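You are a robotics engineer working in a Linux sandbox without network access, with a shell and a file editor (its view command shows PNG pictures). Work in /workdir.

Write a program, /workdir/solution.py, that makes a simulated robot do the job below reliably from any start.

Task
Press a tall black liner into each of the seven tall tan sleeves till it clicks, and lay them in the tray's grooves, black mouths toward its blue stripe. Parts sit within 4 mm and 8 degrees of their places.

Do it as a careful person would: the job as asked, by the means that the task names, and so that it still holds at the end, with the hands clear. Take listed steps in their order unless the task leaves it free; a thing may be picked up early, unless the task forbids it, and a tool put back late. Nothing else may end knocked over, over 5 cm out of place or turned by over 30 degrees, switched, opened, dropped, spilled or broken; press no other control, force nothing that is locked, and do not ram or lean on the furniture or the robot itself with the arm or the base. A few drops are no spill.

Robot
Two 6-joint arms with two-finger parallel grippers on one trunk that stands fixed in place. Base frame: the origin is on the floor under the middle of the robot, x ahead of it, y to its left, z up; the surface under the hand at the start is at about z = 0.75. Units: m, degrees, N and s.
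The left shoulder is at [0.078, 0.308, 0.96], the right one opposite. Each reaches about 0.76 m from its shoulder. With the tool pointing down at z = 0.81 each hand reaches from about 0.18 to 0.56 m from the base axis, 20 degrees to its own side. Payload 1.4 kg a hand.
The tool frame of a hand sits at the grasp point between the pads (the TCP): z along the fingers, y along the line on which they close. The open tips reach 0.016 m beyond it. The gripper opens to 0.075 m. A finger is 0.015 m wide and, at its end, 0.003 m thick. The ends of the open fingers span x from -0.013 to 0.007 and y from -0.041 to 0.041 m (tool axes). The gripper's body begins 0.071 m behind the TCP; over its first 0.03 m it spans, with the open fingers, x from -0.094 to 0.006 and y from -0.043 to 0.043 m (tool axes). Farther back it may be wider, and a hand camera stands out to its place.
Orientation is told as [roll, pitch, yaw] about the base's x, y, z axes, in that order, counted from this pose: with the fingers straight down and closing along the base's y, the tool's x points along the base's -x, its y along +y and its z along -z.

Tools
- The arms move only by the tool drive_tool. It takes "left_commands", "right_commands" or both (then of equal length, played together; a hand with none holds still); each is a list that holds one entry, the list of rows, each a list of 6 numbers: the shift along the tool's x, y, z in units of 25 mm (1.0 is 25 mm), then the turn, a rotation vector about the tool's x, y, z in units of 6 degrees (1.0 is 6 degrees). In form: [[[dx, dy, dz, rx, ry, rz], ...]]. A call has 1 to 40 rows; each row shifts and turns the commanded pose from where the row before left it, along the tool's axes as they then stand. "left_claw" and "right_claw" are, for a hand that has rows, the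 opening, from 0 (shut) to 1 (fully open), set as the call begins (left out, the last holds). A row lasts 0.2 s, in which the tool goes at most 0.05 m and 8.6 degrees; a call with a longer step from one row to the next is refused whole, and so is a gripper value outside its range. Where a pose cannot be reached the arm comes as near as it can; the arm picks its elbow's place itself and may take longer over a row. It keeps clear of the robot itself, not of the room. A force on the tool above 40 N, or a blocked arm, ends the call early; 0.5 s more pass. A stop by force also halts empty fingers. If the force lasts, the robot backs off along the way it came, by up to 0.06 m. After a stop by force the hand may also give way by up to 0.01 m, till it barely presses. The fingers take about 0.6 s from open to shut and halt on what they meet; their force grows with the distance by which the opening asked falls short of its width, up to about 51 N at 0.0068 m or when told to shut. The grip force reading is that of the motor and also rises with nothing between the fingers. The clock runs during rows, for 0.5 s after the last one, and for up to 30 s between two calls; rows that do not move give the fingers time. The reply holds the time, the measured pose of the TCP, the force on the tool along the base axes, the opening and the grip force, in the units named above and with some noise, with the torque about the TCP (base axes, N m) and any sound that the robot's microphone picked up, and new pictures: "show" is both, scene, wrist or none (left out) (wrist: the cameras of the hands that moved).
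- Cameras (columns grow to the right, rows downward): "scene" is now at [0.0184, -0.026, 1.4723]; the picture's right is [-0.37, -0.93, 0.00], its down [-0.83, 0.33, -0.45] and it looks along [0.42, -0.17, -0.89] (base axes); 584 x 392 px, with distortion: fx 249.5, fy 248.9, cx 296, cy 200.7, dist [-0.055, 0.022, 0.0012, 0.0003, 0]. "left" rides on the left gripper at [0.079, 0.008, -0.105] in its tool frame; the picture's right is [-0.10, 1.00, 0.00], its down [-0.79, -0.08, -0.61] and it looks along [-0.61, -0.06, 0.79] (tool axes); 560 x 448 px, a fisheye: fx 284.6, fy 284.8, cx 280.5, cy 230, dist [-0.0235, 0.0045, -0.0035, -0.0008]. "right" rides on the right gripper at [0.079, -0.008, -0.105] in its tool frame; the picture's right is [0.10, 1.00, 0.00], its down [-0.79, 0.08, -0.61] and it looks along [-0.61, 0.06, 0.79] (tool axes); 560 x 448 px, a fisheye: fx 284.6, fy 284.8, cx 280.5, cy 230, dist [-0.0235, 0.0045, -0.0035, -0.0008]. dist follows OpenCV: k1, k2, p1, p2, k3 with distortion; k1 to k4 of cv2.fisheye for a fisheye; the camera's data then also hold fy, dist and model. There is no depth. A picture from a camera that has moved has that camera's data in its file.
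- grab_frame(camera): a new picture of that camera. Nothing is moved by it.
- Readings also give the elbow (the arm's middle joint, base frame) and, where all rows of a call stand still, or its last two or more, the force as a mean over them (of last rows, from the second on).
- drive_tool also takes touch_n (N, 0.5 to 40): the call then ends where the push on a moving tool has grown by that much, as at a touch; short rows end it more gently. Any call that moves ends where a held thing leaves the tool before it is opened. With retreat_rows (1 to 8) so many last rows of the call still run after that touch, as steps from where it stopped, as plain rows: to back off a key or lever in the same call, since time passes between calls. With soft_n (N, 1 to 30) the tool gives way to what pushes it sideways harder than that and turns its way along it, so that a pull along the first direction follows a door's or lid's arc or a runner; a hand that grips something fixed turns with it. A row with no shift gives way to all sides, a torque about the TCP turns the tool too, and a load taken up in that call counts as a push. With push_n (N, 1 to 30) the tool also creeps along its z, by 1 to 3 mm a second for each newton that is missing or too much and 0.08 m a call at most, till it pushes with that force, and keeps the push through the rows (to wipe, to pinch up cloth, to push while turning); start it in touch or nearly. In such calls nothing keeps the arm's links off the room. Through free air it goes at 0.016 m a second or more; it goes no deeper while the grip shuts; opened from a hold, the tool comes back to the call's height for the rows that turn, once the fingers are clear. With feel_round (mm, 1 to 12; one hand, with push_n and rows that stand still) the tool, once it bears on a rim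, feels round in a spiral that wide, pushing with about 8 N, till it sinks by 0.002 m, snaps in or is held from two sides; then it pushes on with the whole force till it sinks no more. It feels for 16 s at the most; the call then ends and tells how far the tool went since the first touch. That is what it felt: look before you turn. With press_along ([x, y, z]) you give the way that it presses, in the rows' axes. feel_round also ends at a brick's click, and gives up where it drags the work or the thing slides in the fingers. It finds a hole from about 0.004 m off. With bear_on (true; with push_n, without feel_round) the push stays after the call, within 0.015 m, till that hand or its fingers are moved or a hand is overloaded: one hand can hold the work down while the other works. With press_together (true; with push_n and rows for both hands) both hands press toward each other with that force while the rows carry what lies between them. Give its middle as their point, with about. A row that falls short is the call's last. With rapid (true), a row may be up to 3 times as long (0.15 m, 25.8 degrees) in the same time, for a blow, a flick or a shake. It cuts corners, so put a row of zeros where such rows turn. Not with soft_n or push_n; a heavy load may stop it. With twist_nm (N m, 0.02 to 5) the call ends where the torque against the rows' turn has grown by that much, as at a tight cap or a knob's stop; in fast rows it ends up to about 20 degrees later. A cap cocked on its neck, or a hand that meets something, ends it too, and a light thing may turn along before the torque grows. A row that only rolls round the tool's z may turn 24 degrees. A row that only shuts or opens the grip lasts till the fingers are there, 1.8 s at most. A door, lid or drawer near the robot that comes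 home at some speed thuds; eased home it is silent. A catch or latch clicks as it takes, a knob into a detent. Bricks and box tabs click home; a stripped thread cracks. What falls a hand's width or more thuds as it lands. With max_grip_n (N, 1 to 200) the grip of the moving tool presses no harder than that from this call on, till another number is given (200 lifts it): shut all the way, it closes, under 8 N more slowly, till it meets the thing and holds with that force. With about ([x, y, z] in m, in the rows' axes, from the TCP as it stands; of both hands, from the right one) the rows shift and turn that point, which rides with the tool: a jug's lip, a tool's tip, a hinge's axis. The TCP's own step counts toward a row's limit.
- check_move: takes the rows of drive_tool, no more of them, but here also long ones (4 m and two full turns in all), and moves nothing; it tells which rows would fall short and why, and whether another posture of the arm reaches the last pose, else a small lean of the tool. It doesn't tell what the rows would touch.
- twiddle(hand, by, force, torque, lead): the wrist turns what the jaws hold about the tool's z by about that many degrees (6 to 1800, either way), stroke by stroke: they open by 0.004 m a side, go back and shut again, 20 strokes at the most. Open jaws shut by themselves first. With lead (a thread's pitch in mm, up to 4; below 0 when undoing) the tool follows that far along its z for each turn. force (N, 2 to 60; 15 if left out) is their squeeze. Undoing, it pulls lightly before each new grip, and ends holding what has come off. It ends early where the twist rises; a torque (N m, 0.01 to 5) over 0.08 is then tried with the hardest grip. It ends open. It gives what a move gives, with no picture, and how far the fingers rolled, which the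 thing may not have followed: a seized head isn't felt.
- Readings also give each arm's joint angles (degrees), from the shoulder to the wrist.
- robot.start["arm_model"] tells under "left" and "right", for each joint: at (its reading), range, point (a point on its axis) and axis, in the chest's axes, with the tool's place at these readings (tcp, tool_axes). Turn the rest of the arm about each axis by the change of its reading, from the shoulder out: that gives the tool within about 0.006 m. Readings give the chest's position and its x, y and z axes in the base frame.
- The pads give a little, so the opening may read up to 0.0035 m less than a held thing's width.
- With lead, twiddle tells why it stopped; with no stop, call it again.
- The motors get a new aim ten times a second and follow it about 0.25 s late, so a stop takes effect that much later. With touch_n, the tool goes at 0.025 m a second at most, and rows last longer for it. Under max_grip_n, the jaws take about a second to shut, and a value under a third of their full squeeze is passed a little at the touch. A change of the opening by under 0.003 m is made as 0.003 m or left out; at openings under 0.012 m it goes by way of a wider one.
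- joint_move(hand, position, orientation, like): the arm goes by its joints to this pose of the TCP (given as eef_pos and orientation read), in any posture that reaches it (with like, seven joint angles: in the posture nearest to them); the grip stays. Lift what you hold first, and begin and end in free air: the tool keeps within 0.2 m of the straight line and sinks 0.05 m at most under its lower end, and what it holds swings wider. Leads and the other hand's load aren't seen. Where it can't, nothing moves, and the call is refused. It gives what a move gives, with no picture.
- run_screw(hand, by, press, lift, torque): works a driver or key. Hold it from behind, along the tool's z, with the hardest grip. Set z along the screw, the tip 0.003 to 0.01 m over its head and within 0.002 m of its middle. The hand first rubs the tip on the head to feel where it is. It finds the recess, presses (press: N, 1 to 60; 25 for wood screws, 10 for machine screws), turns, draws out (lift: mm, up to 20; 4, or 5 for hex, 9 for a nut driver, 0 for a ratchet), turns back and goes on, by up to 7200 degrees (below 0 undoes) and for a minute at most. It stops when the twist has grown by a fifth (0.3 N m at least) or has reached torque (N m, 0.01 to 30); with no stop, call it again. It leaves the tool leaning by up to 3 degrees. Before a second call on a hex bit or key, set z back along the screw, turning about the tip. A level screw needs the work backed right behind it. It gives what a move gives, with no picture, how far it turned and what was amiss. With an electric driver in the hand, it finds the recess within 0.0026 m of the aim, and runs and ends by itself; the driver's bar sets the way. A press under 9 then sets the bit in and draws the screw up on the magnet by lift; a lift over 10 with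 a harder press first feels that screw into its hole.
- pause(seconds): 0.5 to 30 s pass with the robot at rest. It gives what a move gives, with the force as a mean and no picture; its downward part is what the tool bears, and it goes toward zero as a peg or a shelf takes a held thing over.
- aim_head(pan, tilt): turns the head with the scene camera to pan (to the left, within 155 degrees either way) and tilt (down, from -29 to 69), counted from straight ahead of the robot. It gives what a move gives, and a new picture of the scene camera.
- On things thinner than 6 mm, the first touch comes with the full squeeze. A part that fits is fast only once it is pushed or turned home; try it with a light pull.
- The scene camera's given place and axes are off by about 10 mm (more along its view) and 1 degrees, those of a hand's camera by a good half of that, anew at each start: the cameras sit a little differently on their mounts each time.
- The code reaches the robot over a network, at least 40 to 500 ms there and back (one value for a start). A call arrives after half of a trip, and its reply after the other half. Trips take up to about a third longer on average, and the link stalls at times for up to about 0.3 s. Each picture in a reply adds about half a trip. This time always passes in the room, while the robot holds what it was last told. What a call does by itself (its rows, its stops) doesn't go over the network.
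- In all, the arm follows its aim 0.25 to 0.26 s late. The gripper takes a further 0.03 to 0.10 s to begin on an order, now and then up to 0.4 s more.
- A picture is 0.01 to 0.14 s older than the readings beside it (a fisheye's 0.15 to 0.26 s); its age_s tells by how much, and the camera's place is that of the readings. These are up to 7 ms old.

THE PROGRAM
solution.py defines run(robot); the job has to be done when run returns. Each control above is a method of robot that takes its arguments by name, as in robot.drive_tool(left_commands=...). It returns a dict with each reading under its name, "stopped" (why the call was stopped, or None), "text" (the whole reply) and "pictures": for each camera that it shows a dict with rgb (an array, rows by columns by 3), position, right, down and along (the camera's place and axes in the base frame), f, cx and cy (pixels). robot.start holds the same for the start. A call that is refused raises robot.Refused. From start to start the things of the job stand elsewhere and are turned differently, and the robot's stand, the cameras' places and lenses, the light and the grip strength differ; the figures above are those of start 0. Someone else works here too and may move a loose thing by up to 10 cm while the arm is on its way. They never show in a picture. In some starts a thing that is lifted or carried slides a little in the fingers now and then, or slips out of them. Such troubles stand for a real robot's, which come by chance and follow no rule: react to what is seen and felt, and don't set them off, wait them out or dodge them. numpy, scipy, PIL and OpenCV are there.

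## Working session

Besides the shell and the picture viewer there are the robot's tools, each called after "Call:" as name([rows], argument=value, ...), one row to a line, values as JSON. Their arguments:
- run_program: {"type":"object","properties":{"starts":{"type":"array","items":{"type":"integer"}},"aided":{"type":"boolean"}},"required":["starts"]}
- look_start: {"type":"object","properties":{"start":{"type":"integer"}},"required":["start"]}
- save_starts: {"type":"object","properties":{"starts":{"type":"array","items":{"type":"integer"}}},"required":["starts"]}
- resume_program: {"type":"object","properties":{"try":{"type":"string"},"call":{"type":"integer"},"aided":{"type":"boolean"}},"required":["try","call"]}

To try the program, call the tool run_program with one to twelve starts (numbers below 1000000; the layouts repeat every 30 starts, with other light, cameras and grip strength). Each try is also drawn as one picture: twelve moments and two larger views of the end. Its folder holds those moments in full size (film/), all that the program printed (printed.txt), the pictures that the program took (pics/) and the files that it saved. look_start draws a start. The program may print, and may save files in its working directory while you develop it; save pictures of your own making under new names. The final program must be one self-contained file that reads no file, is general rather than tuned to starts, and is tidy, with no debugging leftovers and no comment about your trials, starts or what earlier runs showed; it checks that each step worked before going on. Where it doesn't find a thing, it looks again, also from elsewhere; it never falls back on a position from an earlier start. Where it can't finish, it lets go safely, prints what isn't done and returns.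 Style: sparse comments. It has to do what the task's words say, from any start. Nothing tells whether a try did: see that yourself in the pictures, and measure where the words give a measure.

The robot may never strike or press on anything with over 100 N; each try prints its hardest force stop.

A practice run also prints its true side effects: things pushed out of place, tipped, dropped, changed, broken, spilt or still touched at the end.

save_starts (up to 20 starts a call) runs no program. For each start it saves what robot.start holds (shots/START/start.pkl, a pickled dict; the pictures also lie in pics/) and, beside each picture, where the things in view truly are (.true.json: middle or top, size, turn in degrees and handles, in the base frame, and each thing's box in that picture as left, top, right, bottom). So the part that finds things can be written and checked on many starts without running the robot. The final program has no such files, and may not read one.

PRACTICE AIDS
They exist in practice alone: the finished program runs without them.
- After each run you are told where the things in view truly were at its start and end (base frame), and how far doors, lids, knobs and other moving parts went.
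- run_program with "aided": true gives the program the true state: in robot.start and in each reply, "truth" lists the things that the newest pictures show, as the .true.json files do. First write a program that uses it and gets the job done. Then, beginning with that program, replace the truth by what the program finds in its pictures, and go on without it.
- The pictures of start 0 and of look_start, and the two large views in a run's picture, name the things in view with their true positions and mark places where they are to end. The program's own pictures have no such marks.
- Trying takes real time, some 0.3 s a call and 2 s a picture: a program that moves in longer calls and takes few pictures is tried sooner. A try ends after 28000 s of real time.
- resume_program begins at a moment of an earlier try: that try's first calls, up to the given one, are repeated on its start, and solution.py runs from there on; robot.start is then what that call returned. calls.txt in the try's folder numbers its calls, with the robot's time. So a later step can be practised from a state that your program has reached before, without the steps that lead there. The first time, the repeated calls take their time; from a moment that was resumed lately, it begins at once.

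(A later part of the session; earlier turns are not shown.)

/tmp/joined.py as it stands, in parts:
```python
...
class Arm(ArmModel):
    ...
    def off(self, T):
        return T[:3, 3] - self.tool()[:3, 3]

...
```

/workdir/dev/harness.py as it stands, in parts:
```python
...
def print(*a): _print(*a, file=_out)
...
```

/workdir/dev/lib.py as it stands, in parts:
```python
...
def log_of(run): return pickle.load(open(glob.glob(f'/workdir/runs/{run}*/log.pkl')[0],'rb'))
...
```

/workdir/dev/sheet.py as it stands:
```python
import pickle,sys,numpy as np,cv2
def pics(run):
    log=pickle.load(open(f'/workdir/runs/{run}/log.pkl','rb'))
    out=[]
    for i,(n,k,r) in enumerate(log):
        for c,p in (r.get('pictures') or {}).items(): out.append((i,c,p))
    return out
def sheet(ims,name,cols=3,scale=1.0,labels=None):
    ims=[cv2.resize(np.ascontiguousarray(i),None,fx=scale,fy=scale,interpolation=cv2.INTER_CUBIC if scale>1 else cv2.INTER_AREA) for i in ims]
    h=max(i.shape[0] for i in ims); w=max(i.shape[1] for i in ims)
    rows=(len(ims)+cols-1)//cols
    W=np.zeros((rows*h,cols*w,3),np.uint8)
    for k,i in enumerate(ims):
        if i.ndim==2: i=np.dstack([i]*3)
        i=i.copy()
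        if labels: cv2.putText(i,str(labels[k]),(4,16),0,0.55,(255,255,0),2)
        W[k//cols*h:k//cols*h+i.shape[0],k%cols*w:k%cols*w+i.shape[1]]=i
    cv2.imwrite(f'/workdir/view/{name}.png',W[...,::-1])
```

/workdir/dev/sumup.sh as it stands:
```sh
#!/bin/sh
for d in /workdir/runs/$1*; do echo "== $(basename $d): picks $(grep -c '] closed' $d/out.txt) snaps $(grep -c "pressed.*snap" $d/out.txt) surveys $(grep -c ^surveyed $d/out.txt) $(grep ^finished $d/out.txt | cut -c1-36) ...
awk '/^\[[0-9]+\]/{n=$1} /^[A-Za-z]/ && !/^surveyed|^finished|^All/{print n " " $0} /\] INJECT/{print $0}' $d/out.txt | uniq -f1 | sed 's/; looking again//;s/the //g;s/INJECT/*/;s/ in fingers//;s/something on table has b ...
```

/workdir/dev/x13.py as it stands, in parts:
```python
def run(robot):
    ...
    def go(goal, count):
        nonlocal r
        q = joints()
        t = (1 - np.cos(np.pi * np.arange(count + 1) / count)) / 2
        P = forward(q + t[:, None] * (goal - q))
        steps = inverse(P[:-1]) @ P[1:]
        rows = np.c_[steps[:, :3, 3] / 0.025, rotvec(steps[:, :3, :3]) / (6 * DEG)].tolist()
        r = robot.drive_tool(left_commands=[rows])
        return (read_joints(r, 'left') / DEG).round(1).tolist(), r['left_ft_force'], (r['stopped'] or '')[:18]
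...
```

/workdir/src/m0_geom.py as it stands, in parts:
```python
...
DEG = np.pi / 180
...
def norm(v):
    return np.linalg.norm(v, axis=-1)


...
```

Call:
run_program(starts=[4027,5007,5009,5011,5012,5032], aided=true)

```text
start 4027: the program ran to its end; ended at 1866 s after 775 calls; force stops 0; side effects: none; picture: runs/039_start4027/film.png
truly, at the start (base frame, m): striped grooved tray middle [0.203, -0.029, 0.756], turned -83.0 degrees; tall tan sleeve middle [0.435, 0.263, 0.783], turned -88.0 degrees; tall tan sleeve middle [0.44, 0.209, 0.783], turned -88.0 degrees; tall tan sleeve middle [0.437, 0.155, 0.783], turned -88.0 degrees; tall tan sleeve middle [0.441, 0.101, 0.783], turned -88.0 degrees; tall tan sleeve middle [0.363, 0.1, 0.783], turned -88.0 degrees; tall tan sleeve middle [0.364, 0.244, 0.766], turned -79.0 degrees; tall tan sleeve middle [0.366, 0.179, 0.766], turned -94.0 degrees; tall black liner middle [0.297, -0.256, 0.761], turned -92.0 degrees; tall black liner middle [0.421, -0.019, 0.761], turned -101.0 degrees; tall black liner middle [0.312, -0.013, 0.761], turned -167.0 degrees; tall black liner middle [0.457, -0.099, 0.761], turned 96.0 degrees; tall black liner middle [0.488, -0.042, 0.761], turned -38.0 degrees; tall black liner middle [0.518, -0.124, 0.761], turned -156.0 degrees; tall black liner middle [0.434, -0.363, 0.761], turned -25.0 degrees; grey sleeve tray middle [0.391, 0.181, 0.758], turned -88.0 degrees
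truly, at the end (base frame, m): striped grooved tray middle [0.201, -0.029, 0.756], turned -83.0 degrees; tall tan sleeve middle [0.207, -0.073, 0.766], turned 98.0 degrees; tall tan sleeve middle [0.195, 0.014, 0.766], turned 97.0 degrees; tall tan sleeve middle [0.219, -0.16, 0.766], turned -83.0 degrees; tall tan sleeve middle [0.214, -0.117, 0.766], turned 97.0 degrees; tall tan sleeve middle [0.186, 0.101, 0.766], turned -84.0 degrees; tall tan sleeve middle [0.19, 0.058, 0.766], turned -83.0 degrees; tall tan sleeve middle [0.202, -0.029, 0.766], turned -83.0 degrees; tall black liner middle [0.214, -0.161, 0.766], turned 98.0 degrees; tall black liner middle [0.197, -0.03, 0.766], turned 97.0 degrees; tall black liner middle [0.181, 0.101, 0.766], turned -82.0 degrees; tall black liner middle [0.185, 0.057, 0.766], turned 97.0 degrees; tall black liner middle [0.202, -0.074, 0.766], turned 98.0 degrees; tall black liner middle [0.209, -0.117, 0.766], turned 97.0 degrees; tall black liner middle [0.19, 0.013, 0.766], turned 97.0 degrees; black hose plug middle [0.288, -0.424, 0.756], turned -178.0 degrees

start 5007: the program ran to its end; ended at 1275 s after 561 calls; force stops 0; side effects: none; picture: runs/039_start5007/film.png
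truly, at the start (base frame, m): striped grooved tray middle [0.223, -0.099, 0.756], turned 85.0 degrees; tall tan sleeve middle [0.456, 0.244, 0.783], turned -86.0 degrees; tall tan sleeve middle [0.463, 0.191, 0.783], turned -86.0 degrees; tall tan sleeve middle [0.463, 0.137, 0.783], turned -86.0 degrees; tall tan sleeve middle [0.47, 0.083, 0.783], turned -86.0 degrees; tall tan sleeve middle [0.392, 0.078, 0.783], turned -86.0 degrees; tall tan sleeve middle [0.386, 0.222, 0.766], turned -77.0 degrees; tall tan sleeve middle [0.39, 0.157, 0.766], turned -92.0 degrees; tall black liner middle [0.525, -0.214, 0.761], turned 42.0 degrees; tall black liner middle [0.488, -0.069, 0.761], turned -50.0 degrees; tall black liner middle [0.204, -0.361, 0.761], turned -90.0 degrees; tall black liner middle [0.496, -0.293, 0.761], turned 31.0 degrees; tall black liner middle [0.287, -0.352, 0.761], turned 156.0 degrees; tall black liner middle [0.326, -0.013, 0.761], turned -100.0 degrees; tall black liner middle [0.317, -0.14, 0.761], turned -91.0 degrees; liner rack middle [0.39, -0.225, 0.758], turned -90.0 degrees
truly, at the end (base frame, m): striped grooved tray middle [0.222, -0.101, 0.756], turned 85.0 degrees; tall tan sleeve middle [0.215, -0.188, 0.766], turned 85.0 degrees; tall tan sleeve middle [0.225, -0.057, 0.766], turned 85.0 degrees; tall tan sleeve middle [0.234, 0.031, 0.766], turned 85.0 degrees; tall tan sleeve middle [0.223, -0.1, 0.766], turned -95.0 degrees; tall tan sleeve middle [0.211, -0.232, 0.766], turned -95.0 degrees; tall tan sleeve middle [0.23, -0.013, 0.766], turned -95.0 degrees; tall tan sleeve middle [0.218, -0.145, 0.766], turned 86.0 degrees; tall black liner middle [0.219, -0.189, 0.766], turned 85.0 degrees; tall black liner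 middle [0.215, -0.233, 0.766], turned -95.0 degrees; tall black liner middle [0.234, -0.013, 0.766], turned -95.0 degrees; tall black liner middle [0.23, -0.057, 0.766], turned -95.0 degrees; tall black liner middle [0.227, -0.101, 0.766], turned -95.0 degrees; tall black liner middle [0.238, 0.03, 0.766], turned -95.0 degrees; tall black liner middle [0.223, -0.145, 0.766], turned 85.0 degrees; black hose plug middle [0.288, -0.474, 0.756], turned -178.0 degrees

start 5009: the program ran to its end; ended at 1640 s after 690 calls; force stops 0; side effects: none; picture: runs/039_start5009/film.png
truly, at the start (base frame, m): striped grooved tray middle [0.285, -0.04, 0.756], turned -90.0 degrees; tall tan sleeve middle [0.491, 0.24, 0.783], turned -89.0 degrees; tall tan sleeve middle [0.495, 0.186, 0.783], turned -89.0 degrees; tall tan sleeve middle [0.491, 0.132, 0.783], turned -89.0 degrees; tall tan sleeve middle [0.495, 0.078, 0.783], turned -89.0 degrees; tall tan sleeve middle [0.417, 0.078, 0.783], turned -89.0 degrees; tall tan sleeve middle [0.419, 0.221, 0.766], turned -80.0 degrees; tall tan sleeve middle [0.42, 0.157, 0.766], turned -95.0 degrees; tall black liner middle [0.3, -0.261, 0.761], turned 168.0 degrees; tall black liner middle [0.567, 0.093, 0.761], turned -104.0 degrees; tall black liner middle [0.522, -0.075, 0.761], turned 100.0 degrees; tall black liner middle [0.437, -0.407, 0.761], turned 100.0 degrees; tall black liner middle [0.191, -0.102, 0.761], turned 146.0 degrees; tall black liner middle [0.218, -0.275, 0.761], turned 18.0 degrees; tall black liner middle [0.559, -0.19, 0.761], turned -92.0 degrees; grey sleeve tray middle [0.446, 0.158, 0.758], turned -89.0 degrees
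truly, at the end (base frame, m): striped grooved tray middle [0.284, -0.039, 0.756], turned -90.0 degrees; tall tan sleeve middle [0.284, 0.092, 0.766], turned -90.0 degrees; tall tan sleeve middle [0.285, 0.049, 0.766], turned -90.0 degrees; tall tan sleeve middle [0.286, -0.084, 0.766], turned 90.0 degrees; tall tan sleeve middle [0.284, -0.039, 0.766], turned 90.0 degrees; tall tan sleeve middle [0.285, -0.171, 0.766], turned 90.0 degrees; tall tan sleeve middle [0.285, 0.005, 0.766], turned 90.0 degrees; tall tan sleeve middle [0.285, -0.128, 0.766], turned 90.0 degrees; tall black liner middle [0.28, -0.128, 0.766], turned 90.0 degrees; tall black liner middle [0.28, 0.049, 0.766], turned 90.0 degrees; tall black liner middle [0.28, -0.171, 0.766], turned 90.0 degrees; tall black liner middle [0.279, -0.039, 0.766], turned 90.0 degrees; tall black liner middle [0.28, 0.005, 0.766], turned 90.0 degrees; tall black liner middle [0.281, -0.084, 0.766], turned 90.0 degrees; tall black liner middle [0.279, 0.092, 0.766], turned 90.0 degrees; green hose plug middle [0.235, -0.474, 0.756], turned -178.0 degrees

start 5011: the program ran to its end; ended at 1627 s after 662 calls; force stops 0; side effects: none; picture: runs/039_start5011/film.png
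truly, at the start (base frame, m): striped grooved tray middle [0.284, -0.041, 0.756], turned -87.0 degrees; tall tan sleeve middle [0.496, 0.133, 0.783], turned -87.0 degrees; tall tan sleeve middle [0.502, 0.079, 0.783], turned -87.0 degrees; tall tan sleeve middle [0.5, 0.025, 0.783], turned -87.0 degrees; tall tan sleeve middle [0.506, -0.029, 0.783], turned -87.0 degrees; tall tan sleeve middle [0.428, -0.032, 0.783], turned -87.0 degrees; tall tan sleeve middle [0.425, 0.112, 0.766], turned -78.0 degrees; tall tan sleeve middle [0.428, 0.047, 0.766], turned -93.0 degrees; tall black liner middle [0.493, -0.476, 0.761], turned -33.0 degrees; tall black liner middle [0.523, -0.178, 0.761], turned 51.0 degrees; tall black liner middle [0.31, -0.458, 0.761], turned -110.0 degrees; tall black liner middle [0.54, -0.383, 0.761], turned 94.0 degrees; tall black liner middle [0.241, -0.256, 0.761], turned -6.0 degrees; tall black liner middle [0.381, -0.494, 0.761], turned 70.0 degrees; tall black liner middle [0.319, -0.322, 0.761], turned -105.0 degrees; silver punch plate middle [0.42, 0.572, 0.772], turned -90.0 degrees
truly, at the end (base frame, m): striped grooved tray middle [0.283, -0.049, 0.756], turned -87.0 degrees; tall tan sleeve middle [0.288, -0.137, 0.766], turned 91.0 degrees; tall tan sleeve middle [0.28, -0.005, 0.766], turned 93.0 degrees; tall tan sleeve middle [0.278, 0.04, 0.766], turned 93.0 degrees; tall tan sleeve middle [0.276, 0.083, 0.766], turned 93.0 degrees; tall tan sleeve middle [0.29, -0.18, 0.766], turned 93.0 degrees; tall tan sleeve middle [0.286, -0.092, 0.766], turned -87.0 degrees; tall tan sleeve middle [0.282, -0.049, 0.766], turned 93.0 degrees; tall black liner middle [0.286, -0.18, 0.766], turned -87.0 degrees; tall black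 liner middle [0.273, 0.039, 0.766], turned 93.0 degrees; tall black liner middle [0.271, 0.083, 0.766], turned 93.0 degrees; tall black liner middle [0.284, -0.137, 0.766], turned -87.0 degrees; tall black liner middle [0.277, -0.049, 0.766], turned -87.0 degrees; tall black liner middle [0.275, -0.005, 0.766], turned 93.0 degrees; tall black liner middle [0.281, -0.092, 0.766], turned 93.0 degrees; green hose plug middle [0.235, -0.574, 0.756], turned -178.0 degrees

start 5012: the program ran to its end; ended at 1763 s after 721 calls; force stops 0; side effects: none; picture: runs/039_start5012/film.png
truly, at the start (base frame, m): striped grooved tray middle [0.264, 0.067, 0.756], turned -95.0 degrees; tall tan sleeve middle [0.501, 0.286, 0.783], turned -90.0 degrees; tall tan sleeve middle [0.504, 0.232, 0.783], turned -90.0 degrees; tall tan sleeve middle [0.5, 0.178, 0.783], turned -90.0 degrees; tall tan sleeve middle [0.503, 0.124, 0.783], turned -90.0 degrees; tall tan sleeve middle [0.425, 0.125, 0.783], turned -90.0 degrees; tall tan sleeve middle [0.429, 0.268, 0.766], turned -81.0 degrees; tall tan sleeve middle [0.429, 0.204, 0.766], turned -96.0 degrees; tall black liner middle [0.376, -0.273, 0.761], turned -91.0 degrees; tall black liner middle [0.509, -0.02, 0.761], turned 120.0 degrees; tall black liner middle [0.317, -0.142, 0.761], turned 21.0 degrees; tall black liner middle [0.529, -0.145, 0.761], turned 85.0 degrees; tall black liner middle [0.305, -0.323, 0.761], turned -144.0 degrees; tall black liner middle [0.221, -0.286, 0.761], turned 133.0 degrees; tall black liner middle [0.244, -0.212, 0.761], turned 83.0 degrees; grey sleeve tray middle [0.455, 0.205, 0.758], turned -90.0 degrees
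truly, at the end (base frame, m): striped grooved tray middle [0.263, 0.065, 0.756], turned -95.0 degrees; tall tan sleeve middle [0.259, 0.021, 0.766], turned -95.0 degrees; tall tan sleeve middle [0.275, 0.196, 0.766], turned 85.0 degrees; tall tan sleeve middle [0.255, -0.023, 0.766], turned 85.0 degrees; tall tan sleeve middle [0.262, 0.065, 0.766], turned 85.0 degrees; tall tan sleeve middle [0.251, -0.067, 0.766], turned 85.0 degrees; tall tan sleeve middle [0.267, 0.108, 0.766], turned -95.0 degrees; tall tan sleeve middle [0.271, 0.153, 0.766], turned -95.0 degrees; tall black liner middle [0.262, 0.109, 0.766], turned -95.0 degrees; tall black liner middle [0.25, -0.023, 0.766], turned -95.0 degrees; tall black liner middle [0.27, 0.197, 0.766], turned -95.0 degrees; tall black liner middle [0.247, -0.066, 0.766], turned 85.0 degrees; tall black liner middle [0.258, 0.066, 0.766], turned 85.0 degrees; tall black liner middle [0.266, 0.153, 0.766], turned 85.0 degrees; tall black liner middle [0.254, 0.021, 0.766], turned 85.0 degrees; green hose plug middle [0.235, -0.424, 0.756], turned -178.0 degrees

start 5032: the program ran to its end; ended at 1669 s after 684 calls; force stops 0; side effects: none; picture: runs/039_start5032/film.png
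truly, at the start (base frame, m): striped grooved tray middle [0.283, 0.049, 0.756], turned -81.0 degrees; tall tan sleeve middle [0.52, 0.279, 0.783], turned -79.0 degrees; tall tan sleeve middle [0.533, 0.227, 0.783], turned -79.0 degrees; tall tan sleeve middle [0.539, 0.173, 0.783], turned -79.0 degrees; tall tan sleeve middle [0.552, 0.121, 0.783], turned -79.0 degrees; tall tan sleeve middle [0.475, 0.107, 0.783], turned -79.0 degrees; tall tan sleeve middle [0.453, 0.249, 0.766], turned -70.0 degrees; tall tan sleeve middle [0.464, 0.186, 0.766], turned -85.0 degrees; tall black liner middle [0.514, -0.217, 0.76], turned 18.0 degrees; tall black liner middle [0.461, -0.035, 0.761], turned -20.0 degrees; tall black liner middle [0.575, -0.171, 0.761], turned -16.0 degrees; tall black liner middle [0.562, 0.002, 0.761], turned -101.0 degrees; tall black liner middle [0.456, -0.38, 0.761], turned 29.0 degrees; tall black liner middle [0.555, -0.07, 0.761], turned -10.0 degrees; tall black liner middle [0.408, -0.054, 0.761], turned -21.0 degrees; liner rack middle [0.446, -0.215, 0.758], turned -79.0 degrees
truly, at the end (base frame, m): striped grooved tray middle [0.282, 0.053, 0.756], turned -81.0 degrees; tall tan sleeve middle [0.295, -0.034, 0.766], turned -81.0 degrees; tall tan sleeve middle [0.276, 0.096, 0.766], turned 99.0 degrees; tall tan sleeve middle [0.288, 0.009, 0.766], turned 99.0 degrees; tall tan sleeve middle [0.303, -0.077, 0.766], turned 99.0 degrees; tall tan sleeve middle [0.282, 0.052, 0.766], turned 99.0 degrees; tall black liner middle [0.298, -0.078, 0.766], turned 99.0 degrees; tall black liner middle [0.284, 0.009, 0.766], turned -81.0 degrees; tall black liner middle [0.291, -0.035, 0.766], turned 99.0 degrees; green hose plug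 middle [0.285, -0.424, 0.756], turned -178.0 degrees; black hose plug middle [0.388, -0.424, 0.756], turned -178.0 degrees; yellow hose plug middle [0.478, -0.459, 0.756], turned -178.0 degrees; blue hose plug middle [0.432, -0.579, 0.756], turned -178.0 degrees; liner rack middle [0.446, -0.215, 0.758], turned -79.0 degrees; grey sleeve tray middle [0.49, 0.191, 0.758], turned -79.0 degrees
```

```bash
cd /workdir; cat src/m*.py > solution.py; cd dev; sh sumup.sh 039
```

```text
== 039_start4027: picks 35 snaps 7 surveys 2 finished 7 calls 775 clock 1866.2 cp
[205] sleeve slid;[656] liner could not be set down flat;
== 039_start5007: picks 23 snaps 7 surveys 1 finished 7 calls 561 clock 1274.7 cp

== 039_start5009: picks 32 snaps 7 surveys 1 finished 7 calls 690 clock 1639.8 cp

== 039_start5011: picks 29 snaps 7 surveys 2 finished 7 calls 662 clock 1626.4 cp
[275] MOVED;
== 039_start5012: picks 32 snaps 7 surveys 2 finished 7 calls 721 clock 1763.1 cp

== 039_start5032: picks 31 snaps 7 surveys 2 finished 7 calls 684 clock 1668.5 cp
[602] liner did not stay where it was put;
```

```bash
cd /workdir/runs; grep -n "" 039_start4027/out.txt | awk -F: '$1>0' | sed -n '/\[62[0-9]\] fetch/,/\[67[0-9]\] fetch/p' | grep -v "] look" | cut -c1-230 | head -50
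```

```text
624:[622] fetch left sleeve [354.61, 246.93, 765.68] [-0.98, -0.19, -0.01] grip [-0.71, -0.0, -0.71] [9.76, 0.0, 17.25] 0.02 [-22.02, 12.02, 73.38, -39.48, 22.24, -24.7]
626:[624] confirmed sleeve [1.0, 0.96] [1.81, -0.23, 0.29] 0.67 1.33
627:[625] over [0.22, 0.36, -1.03]
628:[630] down [0.32, -0.32, -1.1]
629:[631] closed 22.6
631:[632] held 1.0 [0.62, 1.0] [-4.14, -0.06, 18.63] [0.7, 0.01, -0.72] 2.0
632:      truth sleeve [0.364, 0.243, 0.811] tilt 89 yaw -80.0
633:--- step at call 632 clock 1512.4 cpu 75
634:[632] deliver nest [372.91, 13.3, 787.0] [0.0, 0.0, 1.0] [-65.11, 49.3, 5.07, 36.54, 43.08, 82.99]
636:[634] held 1.0 [0.62, 1.0] [-4.14, -0.06, 18.63] [0.7, 0.01, -0.72] 2.67
638:[635] held 1.0 [0.62, 1.0] [-4.14, -0.06, 18.63] [0.7, 0.01, -0.72] 3.33
639:[636] entry0 [0.98, -0.4, 0.53]
640:[640] entered True [-0.27, -0.27, -10.97]
642:[643] confirmed sleeve [0.64, 1.0] [0.36, -0.22, 0.11] 0.3 0.97
643:--- step at call 643 clock 1541.6 cpu 76
644:[643] fetch right liner [450.67, -94.32, 760.68] [0.13, -0.99, 0.03] grip [-1.0, -0.0, -0.0] [9.5, -1.5, 0.0] 0.05 [25.9, 59.93, -27.48, 57.32, -0.87, 17.78]
646:[645] confirmed liner [0.96, 0.85] [0.02, -0.12, 0.2] 0.43 1.26
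647:[646] over [-0.4, -0.13, 1.08]
648:[649] down [0.91, 0.88, 1.47]
649:[650] closed 54.5
651:[651] held 0.0 [0.57, 1.0] [0.01, 0.01, 7.41] [-0.01, -1.0, -0.0] 1.26
652:      truth  liner [0.457, -0.098, 0.807] tilt 88 yaw 40.0
653:--- step at call 651 clock 1564.0 cpu 77
654:[656] down [0.95, 0.04, -0.37]
655:the liner could not be set down flat; looking again
662:surveyed 6 [('c', 200, -72), ('c', 188, 16), ('c', 212, -159), ('c', 178, 102), ('c', 207, -115), ('c', 195, -28), ('s', 373, 13), ('l', 286, -296)]
663:      truth  liner [0.289, -0.299, 0.761] tilt 88 yaw 43.0
664:--- step at call 665 clock 1610.5 cpu 80
665:[665] fetch left case [177.62, 102.06, 770.09] [-0.98, -0.16, 0.13] grip [-0.94, -0.0, 0.34] [11.9, 0.0, -16.88] 0.02 [-36.15, 35.59, 29.87, 41.8, -20.41, -41.82]
667:[666] confirmed case [0.53, 1.0] [0.35, -0.16, -0.03] 6.03 6.03
668:[667] over [-0.39, -0.45, -0.37]
669:[670] down [0.73, 0.06, -0.47]
670:[671] closed 22.8
672:[672] held 0.12 [0.26, 0.67] [12.63, -0.07, 18.46] [0.94, -0.0, 0.35] 6.03
673:      truth sleeve [0.193, 0.101, 0.794] tilt 104 yaw 5.0
674:      truth  liner [0.188, 0.1, 0.792] tilt 105 yaw -97.0
675:--- step at call 672 clock 1624.9 cpu 80
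676:[672] deliver tray [177.15, 102.51, 771.0] [-0.99, -0.13, 0.0] [-38.86, 29.75, 33.86, 37.9, -15.94, -44.4]
677:[673] arrived [-1.22, 2.7, -10.97]
679:[673] held 0.71 [0.21, 0.71] [12.63, -0.07, 18.46] [0.94, -0.0, 0.35] 6.03
681:[674] held 0.8 [0.15, 0.8] [12.63, -0.07, 18.46] [0.94, -0.0, 0.35] 6.03
682:[677] down [2.22, 0.02, -5.1]
684:[680] confirmed case [0.47, 1.0] [1.18, 0.21, 0.01] 6.03 6.03
685:      truth sleeve [0.195, 0.014, 0.766] tilt 90 yaw 97.0
686:      truth sleeve [0.186, 0.101, 0.766] tilt 90 yaw 101.0
687:      truth  liner [0.214, -0.161, 0.766] tilt 90 yaw 98.0
688:      truth  liner [0.181, 0.1, 0.766] tilt 90 yaw -82.0
689:--- step at call 680 clock 1637.0 cpu 81
690:[680] fetch right liner [286.0, -296.42, 760.34] [0.69, -0.73, 0.03] grip [-0.98, -0.0, -0.17] [9.95, 0.0, -5.74] 0.02 [-9.09, 23.89, 42.71, 29.76, 5.05, 36.39]
692:[682] confirmed liner [1.0, 1.0] [-0.37, -0.33, -0.0] 0.37 1.42
```

```bash
cd /workdir/runs; sed -n '/\[25[0-9]\] fetch/,/^surveyed/p' 039_start5011/out.txt | cut -c1-200 | head -40; echo; sed -n '/\[58[0-9]\] fetch/,/^surveyed/p' 039_start5032/out.txt | cut -c1-200 | head -40
```

```text
[259] fetch left case [308.4, 267.42, 761.74] [-0.18, 0.98, -0.01] grip [-0.94, -0.0, 0.34] [11.9, 0.0, 0.12] 0.02 [-24.51, 31.65, 34.49, 39.13, 15.0, 51.83]
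[261] look left {} [0.0, 0.0, 0.0, 0.0, 0.0, 0.0] 
[261] confirmed case [1.0, 1.0] [0.08, 0.54, 0.24] 3.47 4.14
[262] over [-0.52, 0.53, -0.79]
[265] down [-0.35, -0.19, -0.39]
[266] closed 22.7
[267] look left {} [0.0, 0.0, 0.0, 0.0, 0.0, 0.0] 
[267] held 1.0 [0.67, 1.0] [-3.56, 0.02, 9.9] [0.94, -0.0, 0.34] 4.8
      truth sleeve [0.299, 0.27, 0.808] tilt 90 yaw 11.0
      truth  liner [0.298, 0.275, 0.808] tilt 90 yaw 12.0
--- step at call 267 clock 703.9 cpu 33
[267] deliver tray [285.08, 42.34, 771.0] [-1.0, -0.04, 0.0] [-37.15, 49.41, -2.49, 61.68, -13.66, -39.1]
[268] look left {0: 199, 1: 105, 2: 24} [0.16, -0.03, -0.06, -0.05, 0.04, -0.09] 
[268] held 0.96 [0.67, 0.96] [-3.56, 0.02, 9.9] [0.94, -0.0, 0.34] 5.47
[269] look left {0: 197, 1: 68, 2: 18} [0.15, -0.04, -0.04, -0.04, 0.02, -0.13] 
[269] held 0.79 [0.67, 0.79] [-3.56, 0.02, 9.9] [0.94, -0.0, 0.34] 6.14
[272] down [1.38, 0.44, 1.28]
[275] look left {1: 118, 2: 23, 0: 200} [0.14, -0.04, -0.05, -0.04, -0.05, -0.12] changed
something on the table has been moved; looking again
[278] look right {0: 202, 1: 142, 2: 32} [-0.09, -0.03, -0.07, -0.15, 0.04, 0.1] 
[279] look right {0: 216, 1: 104, 2: 32} [-0.08, -0.02, -0.07, -0.16, 0.02, 0.01] 
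[280] look right {0: 106, 1: 25, 2: 30} [-0.14, -0.06, -0.06, -0.09, -0.12, 0.04] 
[282] look left {0: 174, 1: 99, 2: 32} [-0.07, 0.0, 0.02, 0.12, -0.13, -0.14] 
[283] look left {0: 85, 1: 142, 2: 32} [-0.04, 0.02, -0.02, -0.12, -0.07, -0.07] 
[284] look left {} [0.0, 0.0, 0.0, 0.0, 0.0, 0.0] 
surveyed 3 [('s', 508, 71), ('s', 504, 125), ('s', 432, 105), ('s', 435, 41), ('l', 243, -259), ('l', 320, -326), ('l', 540, -390), ('l', 380, -499), ('c', 292, -181), ('c', 282, 83), ('c', 283, 39)]

[584] fetch right liner [464.08, -36.62, 760.79] [-0.94, 0.34, 0.05] grip [-1.0, -0.0, -0.0] [9.5, 1.5, 0.0] 0.05 [34.23, 64.25, -36.51, 58.49, 7.71, -37.97]
[586] look right {0: 134, 2: 28} [0.0, -0.04, -0.04, -0.07, -0.05, 0.1] 
[586] confirmed liner [1.0, 0.79] [-0.23, 0.56, -0.1] 0.39 1.24
[587] over [-1.3, 0.08, -0.86]
[590] down [-0.48, -0.88, -1.25]
[591] closed 54.5
[592] look right {0: 139, 2: 8} [0.15, 0.02, -0.0, -0.1, 0.03, -0.0] 
[592] held 0.94 [0.61, 0.88] [1.86, 0.01, 9.99] [0.0, 1.0, 0.0] 1.24
      truth  liner [0.46, -0.034, 0.803] tilt 88 yaw -45.0
--- step at call 592 clock 1447.6 cpu 56
[592] deliver mat [336.0, -236.0, 760.5] [-0.17, 0.98, 0.04] [11.88, 30.2, 29.05, 31.31, 3.02, -0.55]
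[593] look right {0: 103, 1: 54, 2: 14} [0.16, 0.02, -0.04, -0.06, 0.02, 0.03] 
[593] held 1.0 [0.61, 1.0] [1.86, 0.01, 9.99] [0.0, 1.0, 0.0] 1.24
[594] look right {0: 84, 2: 14} [0.06, -0.02, -0.02, -0.04, -0.02, -0.01] 
[594] held 1.0 [0.61, 1.0] [1.86, 0.01, 9.99] [0.0, 1.0, 0.0] 1.24
[599] down [-2.06, -0.14, -0.54]
[602] look right {0: 107, 1: 71, 2: 7} [0.0, 0.04, -0.03, -0.09, -0.01, 0.04] 
[602] not confirmed [1.0, 0.0] [-2174.71, 2982.0]
the liner did not stay where it was put; looking again
[604] look right {0: 216, 1: 142, 2: 29} [-0.15, -0.08, -0.08, -0.16, -0.14, 0.05] 
[605] look right {1: 105, 2: 27} [0.08, -0.07, -0.08, -0.18, 0.16, 0.04] 
[606] look right {1: 142, 2: 29} [-0.1, -0.04, -0.04, -0.12, -0.1, 0.04] 
[608] look left {0: 216, 1: 137, 2: 18} [0.12, -0.03, -0.09, -0.25, 0.1, -0.05] 
[609] look left {0: 170, 1: 142, 2: 18} [0.11, 0.02, 0.03, 0.01, 0.09, 0.03] 
[610] look left {0: 142, 1: 142, 2: 17} [-0.15, -0.05, -0.02, 0.02, -0.26, -0.05] 
surveyed 6 [('c', 304, -80), ('c', 297, -36), ('c', 266, 182), ('c', 278, 95), ('c', 290, 8), ('c', 270, 138), ('s', 483, 7), ('l', 362, -234)]
```

```bash
cd /workdir/dev; cat q6.py; cat q3.py; cat > s5.py <<'E'
from lib import *
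import sys
run,a,b,side=sys.argv[1],int(sys.argv[2]),int(sys.argv[3]),sys.argv[4]
log=log_of(run)
for n in range(a,b+1):
    name,k,r=log[n]
    print(n,len(k[side+'_commands'][0]),k.get(side+'_claw'),r[side+'_eef_pos'],r[side+'_orientation'],r[side+'_ft_force'],r[side+'_opening'],r[side+'_gripper_force'],r.get('heard'))
    for t in r.get('truth') or []:
        if r['pictures'] and ('grooved' in t['name'] or 'sleeve' in t['name'] and t['centre'][0]<0.33): print('     ',t['name'],t['centre'],t['tilt'],t['yaw'])
E
OMP_NUM_THREADS=1 python s5.py 039_start5011 268 275 left
```

```text
from lib import *
for d in sorted(glob.glob(f'/workdir/runs/{sys.argv[1]}_*')):
    try: log=pickle.load(open(d+'/log.pkl','rb'))
    except Exception: continue
    out=[]
    for name in ('striped','liner rack','grey sleeve'):
        last=None
        for n,(_,k,r) in enumerate(log):
            for t in r.get('truth') or []:
                if t['name'].startswith(name):
                    x=np.r_[np.array(t['centre'][:2])*1e3,t['yaw']]
                    if last is not None and (np.abs(x-last)>[2.5,2.5,1.5]).any(): out.append((name[:4],n,(x-last).round().tolist()))
                    if last is None or (np.abs(x-last)>[2.5,2.5,1.5]).any(): last=x
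    if out: print(d[-13:],out)
from lib import *
for a in sys.argv[2:]:
    s,n1=map(int,a.split(':')); R=Run(f'{sys.argv[1]}_start{s}'); n0=max(n for n in R.looks if n<n1-1)
    team,arm,v=R.at(n0); room=team.room
    tgt=min(room.parts,key=lambda p:norm(p.centre-arm.tool()[:3,3]))
    print(a,'target',tgt.shape.name,tgt.centre*1e3,arm.side,'held',arm.held and arm.held.shape.name,'R',fmt(arm.tool()[:3,:3].T).tolist())
    for n in range(n0,n1+2):
        for b in team.arms: b.reply=R.log[n][2]
        q=arm.joints()+arm.slack
        g=arm.gaps(q[None],arm.opening(),(tgt,),other=False)[0]; pts,rad=arm.hand(arm.opening())
        k=np.argsort(g)[:2]; P=carried(arm.tool(),pts)
        print(n,round(arm.opening()*1e3),R.log[n][2][arm.side+'_ft_force'],[(round(float(g[i])*1e3,1),fmt(pts[i]*1e3).round().tolist(),fmt(P[i]*1e3).round().tolist()) for i in k if i<len(pts)])
268 31 None [0.2805, 0.0484, 0.8249] [1.6, 22.7, 4.3] [0.6, 0.9, 0.5] 0.0227 20.9 None
      striped grooved tray [0.284, -0.041, 0.756] 0 -87.0
      tall tan sleeve [0.282, 0.045, 0.808] 90 93.0
      tall tan sleeve [0.277, 0.09, 0.766] 90 93.0
      tall tan sleeve [0.291, -0.173, 0.766] 90 93.0
269 5 None [0.2766, 0.0507, 0.8006] [1.8, 22.9, 4.3] [-0.3, 0.6, 0.7] 0.0227 20.6 None
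      striped grooved tray [0.284, -0.041, 0.756] 0 -87.0
      tall tan sleeve [0.279, 0.048, 0.784] 90 93.0
      tall tan sleeve [0.277, 0.09, 0.766] 90 93.0
      tall tan sleeve [0.291, -0.173, 0.766] 90 93.0
270 1 None [0.2773, 0.0496, 0.7986] [1.8, 23.1, 4.4] [-1.3, 0.9, -0.6] 0.0227 21.0 None
271 1 None [0.279, 0.0496, 0.7914] [1.6, 23.0, 4.5] [1.4, -1.6, 0.4] 0.0227 20.7 None
272 2 None [0.2765, 0.0494, 0.786] [1.9, 23.2, 4.2] [-4.8, 4.1, 2.4] 0.0227 20.4 None
273 2 0.44933333333333336 [0.2761, 0.0499, 0.7863] [1.9, 23.4, 4.2] [2.5, -0.8, -0.1] 0.0338 0.2 None
274 3 None [0.2787, 0.0494, 0.8099] [1.8, 23.3, 4.3] [0.3, -0.1, -0.4] 0.0338 0.2 None
275 4 0.6360000000000001 [0.2763, 0.051, 0.8332] [1.6, 23.2, 3.8] [-0.6, 1.7, -0.4] 0.0478 0.1 None
      striped grooved tray [0.283, -0.045, 0.756] 0 -87.0
      tall tan sleeve [0.278, 0.043, 0.766] 90 93.0
      tall tan sleeve [0.277, 0.086, 0.766] 90 93.0
      tall tan sleeve [0.291, -0.177, 0.766] 90 93.0
```

```bash
cd /workdir/dev; cat > s6.py <<'E'
from lib import *
import re
rows=[]
for d in sorted(glob.glob('/workdir/runs/03[359]_*')+glob.glob('/workdir/runs/04[0-9]_*')):
    try: log=pickle.load(open(d+'/log.pkl','rb'))
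    except Exception: continue
    L=open(d+'/out.txt').read().split('\n')
    for i,l in enumerate(L):
        if 'deliver tray' in l:
            seg=L[i+1:i+12]
            dn=next((s for s in seg if '] down' in s),None)
            if not dn or any(s.startswith('--- step') for s in seg[:seg.index(dn)]): continue
            n=int(dn[1:dn.index(']')]); off=eval(dn[dn.index('down')+5:])
            held=[s for s in seg if '] held' in s][0]
            ax=eval(re.findall(r'\[[^\]]*\]',held)[3])
            def tray(rng):
                for m in rng:
                    for t in log[m][2].get('truth') or []:
                        if log[m][2]['pictures'] and t['name'].startswith('striped'): return np.r_[t['centre'][:2],t['yaw']*DEG*0.15]*1e3
            a,b=tray(range(n,n-8,-1)),tray(range(n+1,min(n+5,len(log))))
            side='left' if 'left_commands' in log[n][1] else 'right'
            if a is not None and b is not None: rows.append((norm((b-a)[:2]),off[2],log[n][2][side+'_ft_force'][2],ax[2],ax[1],d[-9:],n))
a=np.array([r[:5] for r in rows]); print(len(a),'down z',np.percentile(a[:,1],[5,25,50,75,95]))
for r in sorted(rows,reverse=True)[:16]: print(np.round(r[:5],2),r[5:])
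for lo,hi in ((-9,0),(0,0.7),(0.7,1.2),(1.2,1.7),(1.7,9)):
    m=(a[:,1]>=lo)&(a[:,1]<hi); print(lo,hi,m.sum(),(a[m,0]>1.9).mean().round(2))
E
OMP_NUM_THREADS=1 python s6.py
```

```text
140 down z [-1.14  0.38  1.02  1.59  2.29]
[ 4.12  1.48  1.9  -0.33 -0.01] ('start3013', 502)
[ 4.12  1.47 -0.1   0.34 -0.  ] ('start3024', 203)
[ 4.12  1.28  2.4   0.34 -0.  ] ('start5011', 272)
[ 4.   -0.09  2.4   0.34  0.  ] ('start3029', 473)
[3.16 0.4  2.5  0.34 0.  ] ('start3015', 496)
[ 3.    2.32  1.9  -0.5  -0.01] ('start3013', 157)
[ 3.    2.16 -0.6   0.34  0.  ] ('start3002', 109)
[ 3.    0.19  0.8  -0.33 -0.01] ('start3013', 414)
[ 2.24  1.12  3.7  -0.33 -0.01] ('start3004', 557)
[2.24 0.79 2.1  0.34 0.  ] ('start3002', 286)
[ 2.24  0.75  2.8   0.34 -0.  ] ('start5012', 374)
[ 2.24 -0.71  1.3   0.33 -0.  ] ('start3018', 691)
[ 2.24 -1.07  2.8   0.35 -0.  ] ('start3015', 599)
[ 2.    1.87  1.8  -0.5  -0.01] ('start5007', 304)
[ 2.    1.29  1.1   0.34 -0.  ] ('start5011', 547)
[2.   0.59 1.5  0.34 0.  ] ('start4027', 619)
-9 0 21 0.19
0 0.7 31 0.13
0.7 1.2 25 0.12
1.2 1.7 34 0.12
1.7 9 29 0.1
```

```bash
cd /workdir; cat src/m*.py > solution.py; python -m py_compile solution.py; diff /tmp/solution_034.py solution.py; cp solution.py /tmp/solution_040.py
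```

```text
131,132c131,132
< def backward(T):
<     """Joint angles with the elbow up, and the reach that is left over."""
---
> def backward(T, least_bend=0):
>     """Joint angles with the elbow up and bent at least so much, and the reach that is left over."""
141c141
<     bend = np.arccos(np.clip((span ** 2 - UPPER_ARM ** 2 - fore ** 2) / (2 * UPPER_ARM * fore), -1, 1))
---
>     bend = np.arccos(np.clip((span ** 2 - UPPER_ARM ** 2 - fore ** 2) / (2 * UPPER_ARM * fore), -1, np.cos(least_bend)))
403c403,404
<         q, spare = backward(inverse(self.shoulder @ twist(self.errors[:6])) @ T)
---
>         """Stays short of a straight elbow, where the force reading is of no use."""
>         q, spare = backward(inverse(self.shoulder @ twist(self.errors[:6])) @ T, 16 * DEG)
1922c1923,1924
<                 arm.line(shifted(arm.tool(), 0.04 * UP), 0.4)
---
>                 with contextlib.suppress(Stopped):
>                     arm.line(shifted(arm.tool(), 0.04 * UP), 0.4)
```

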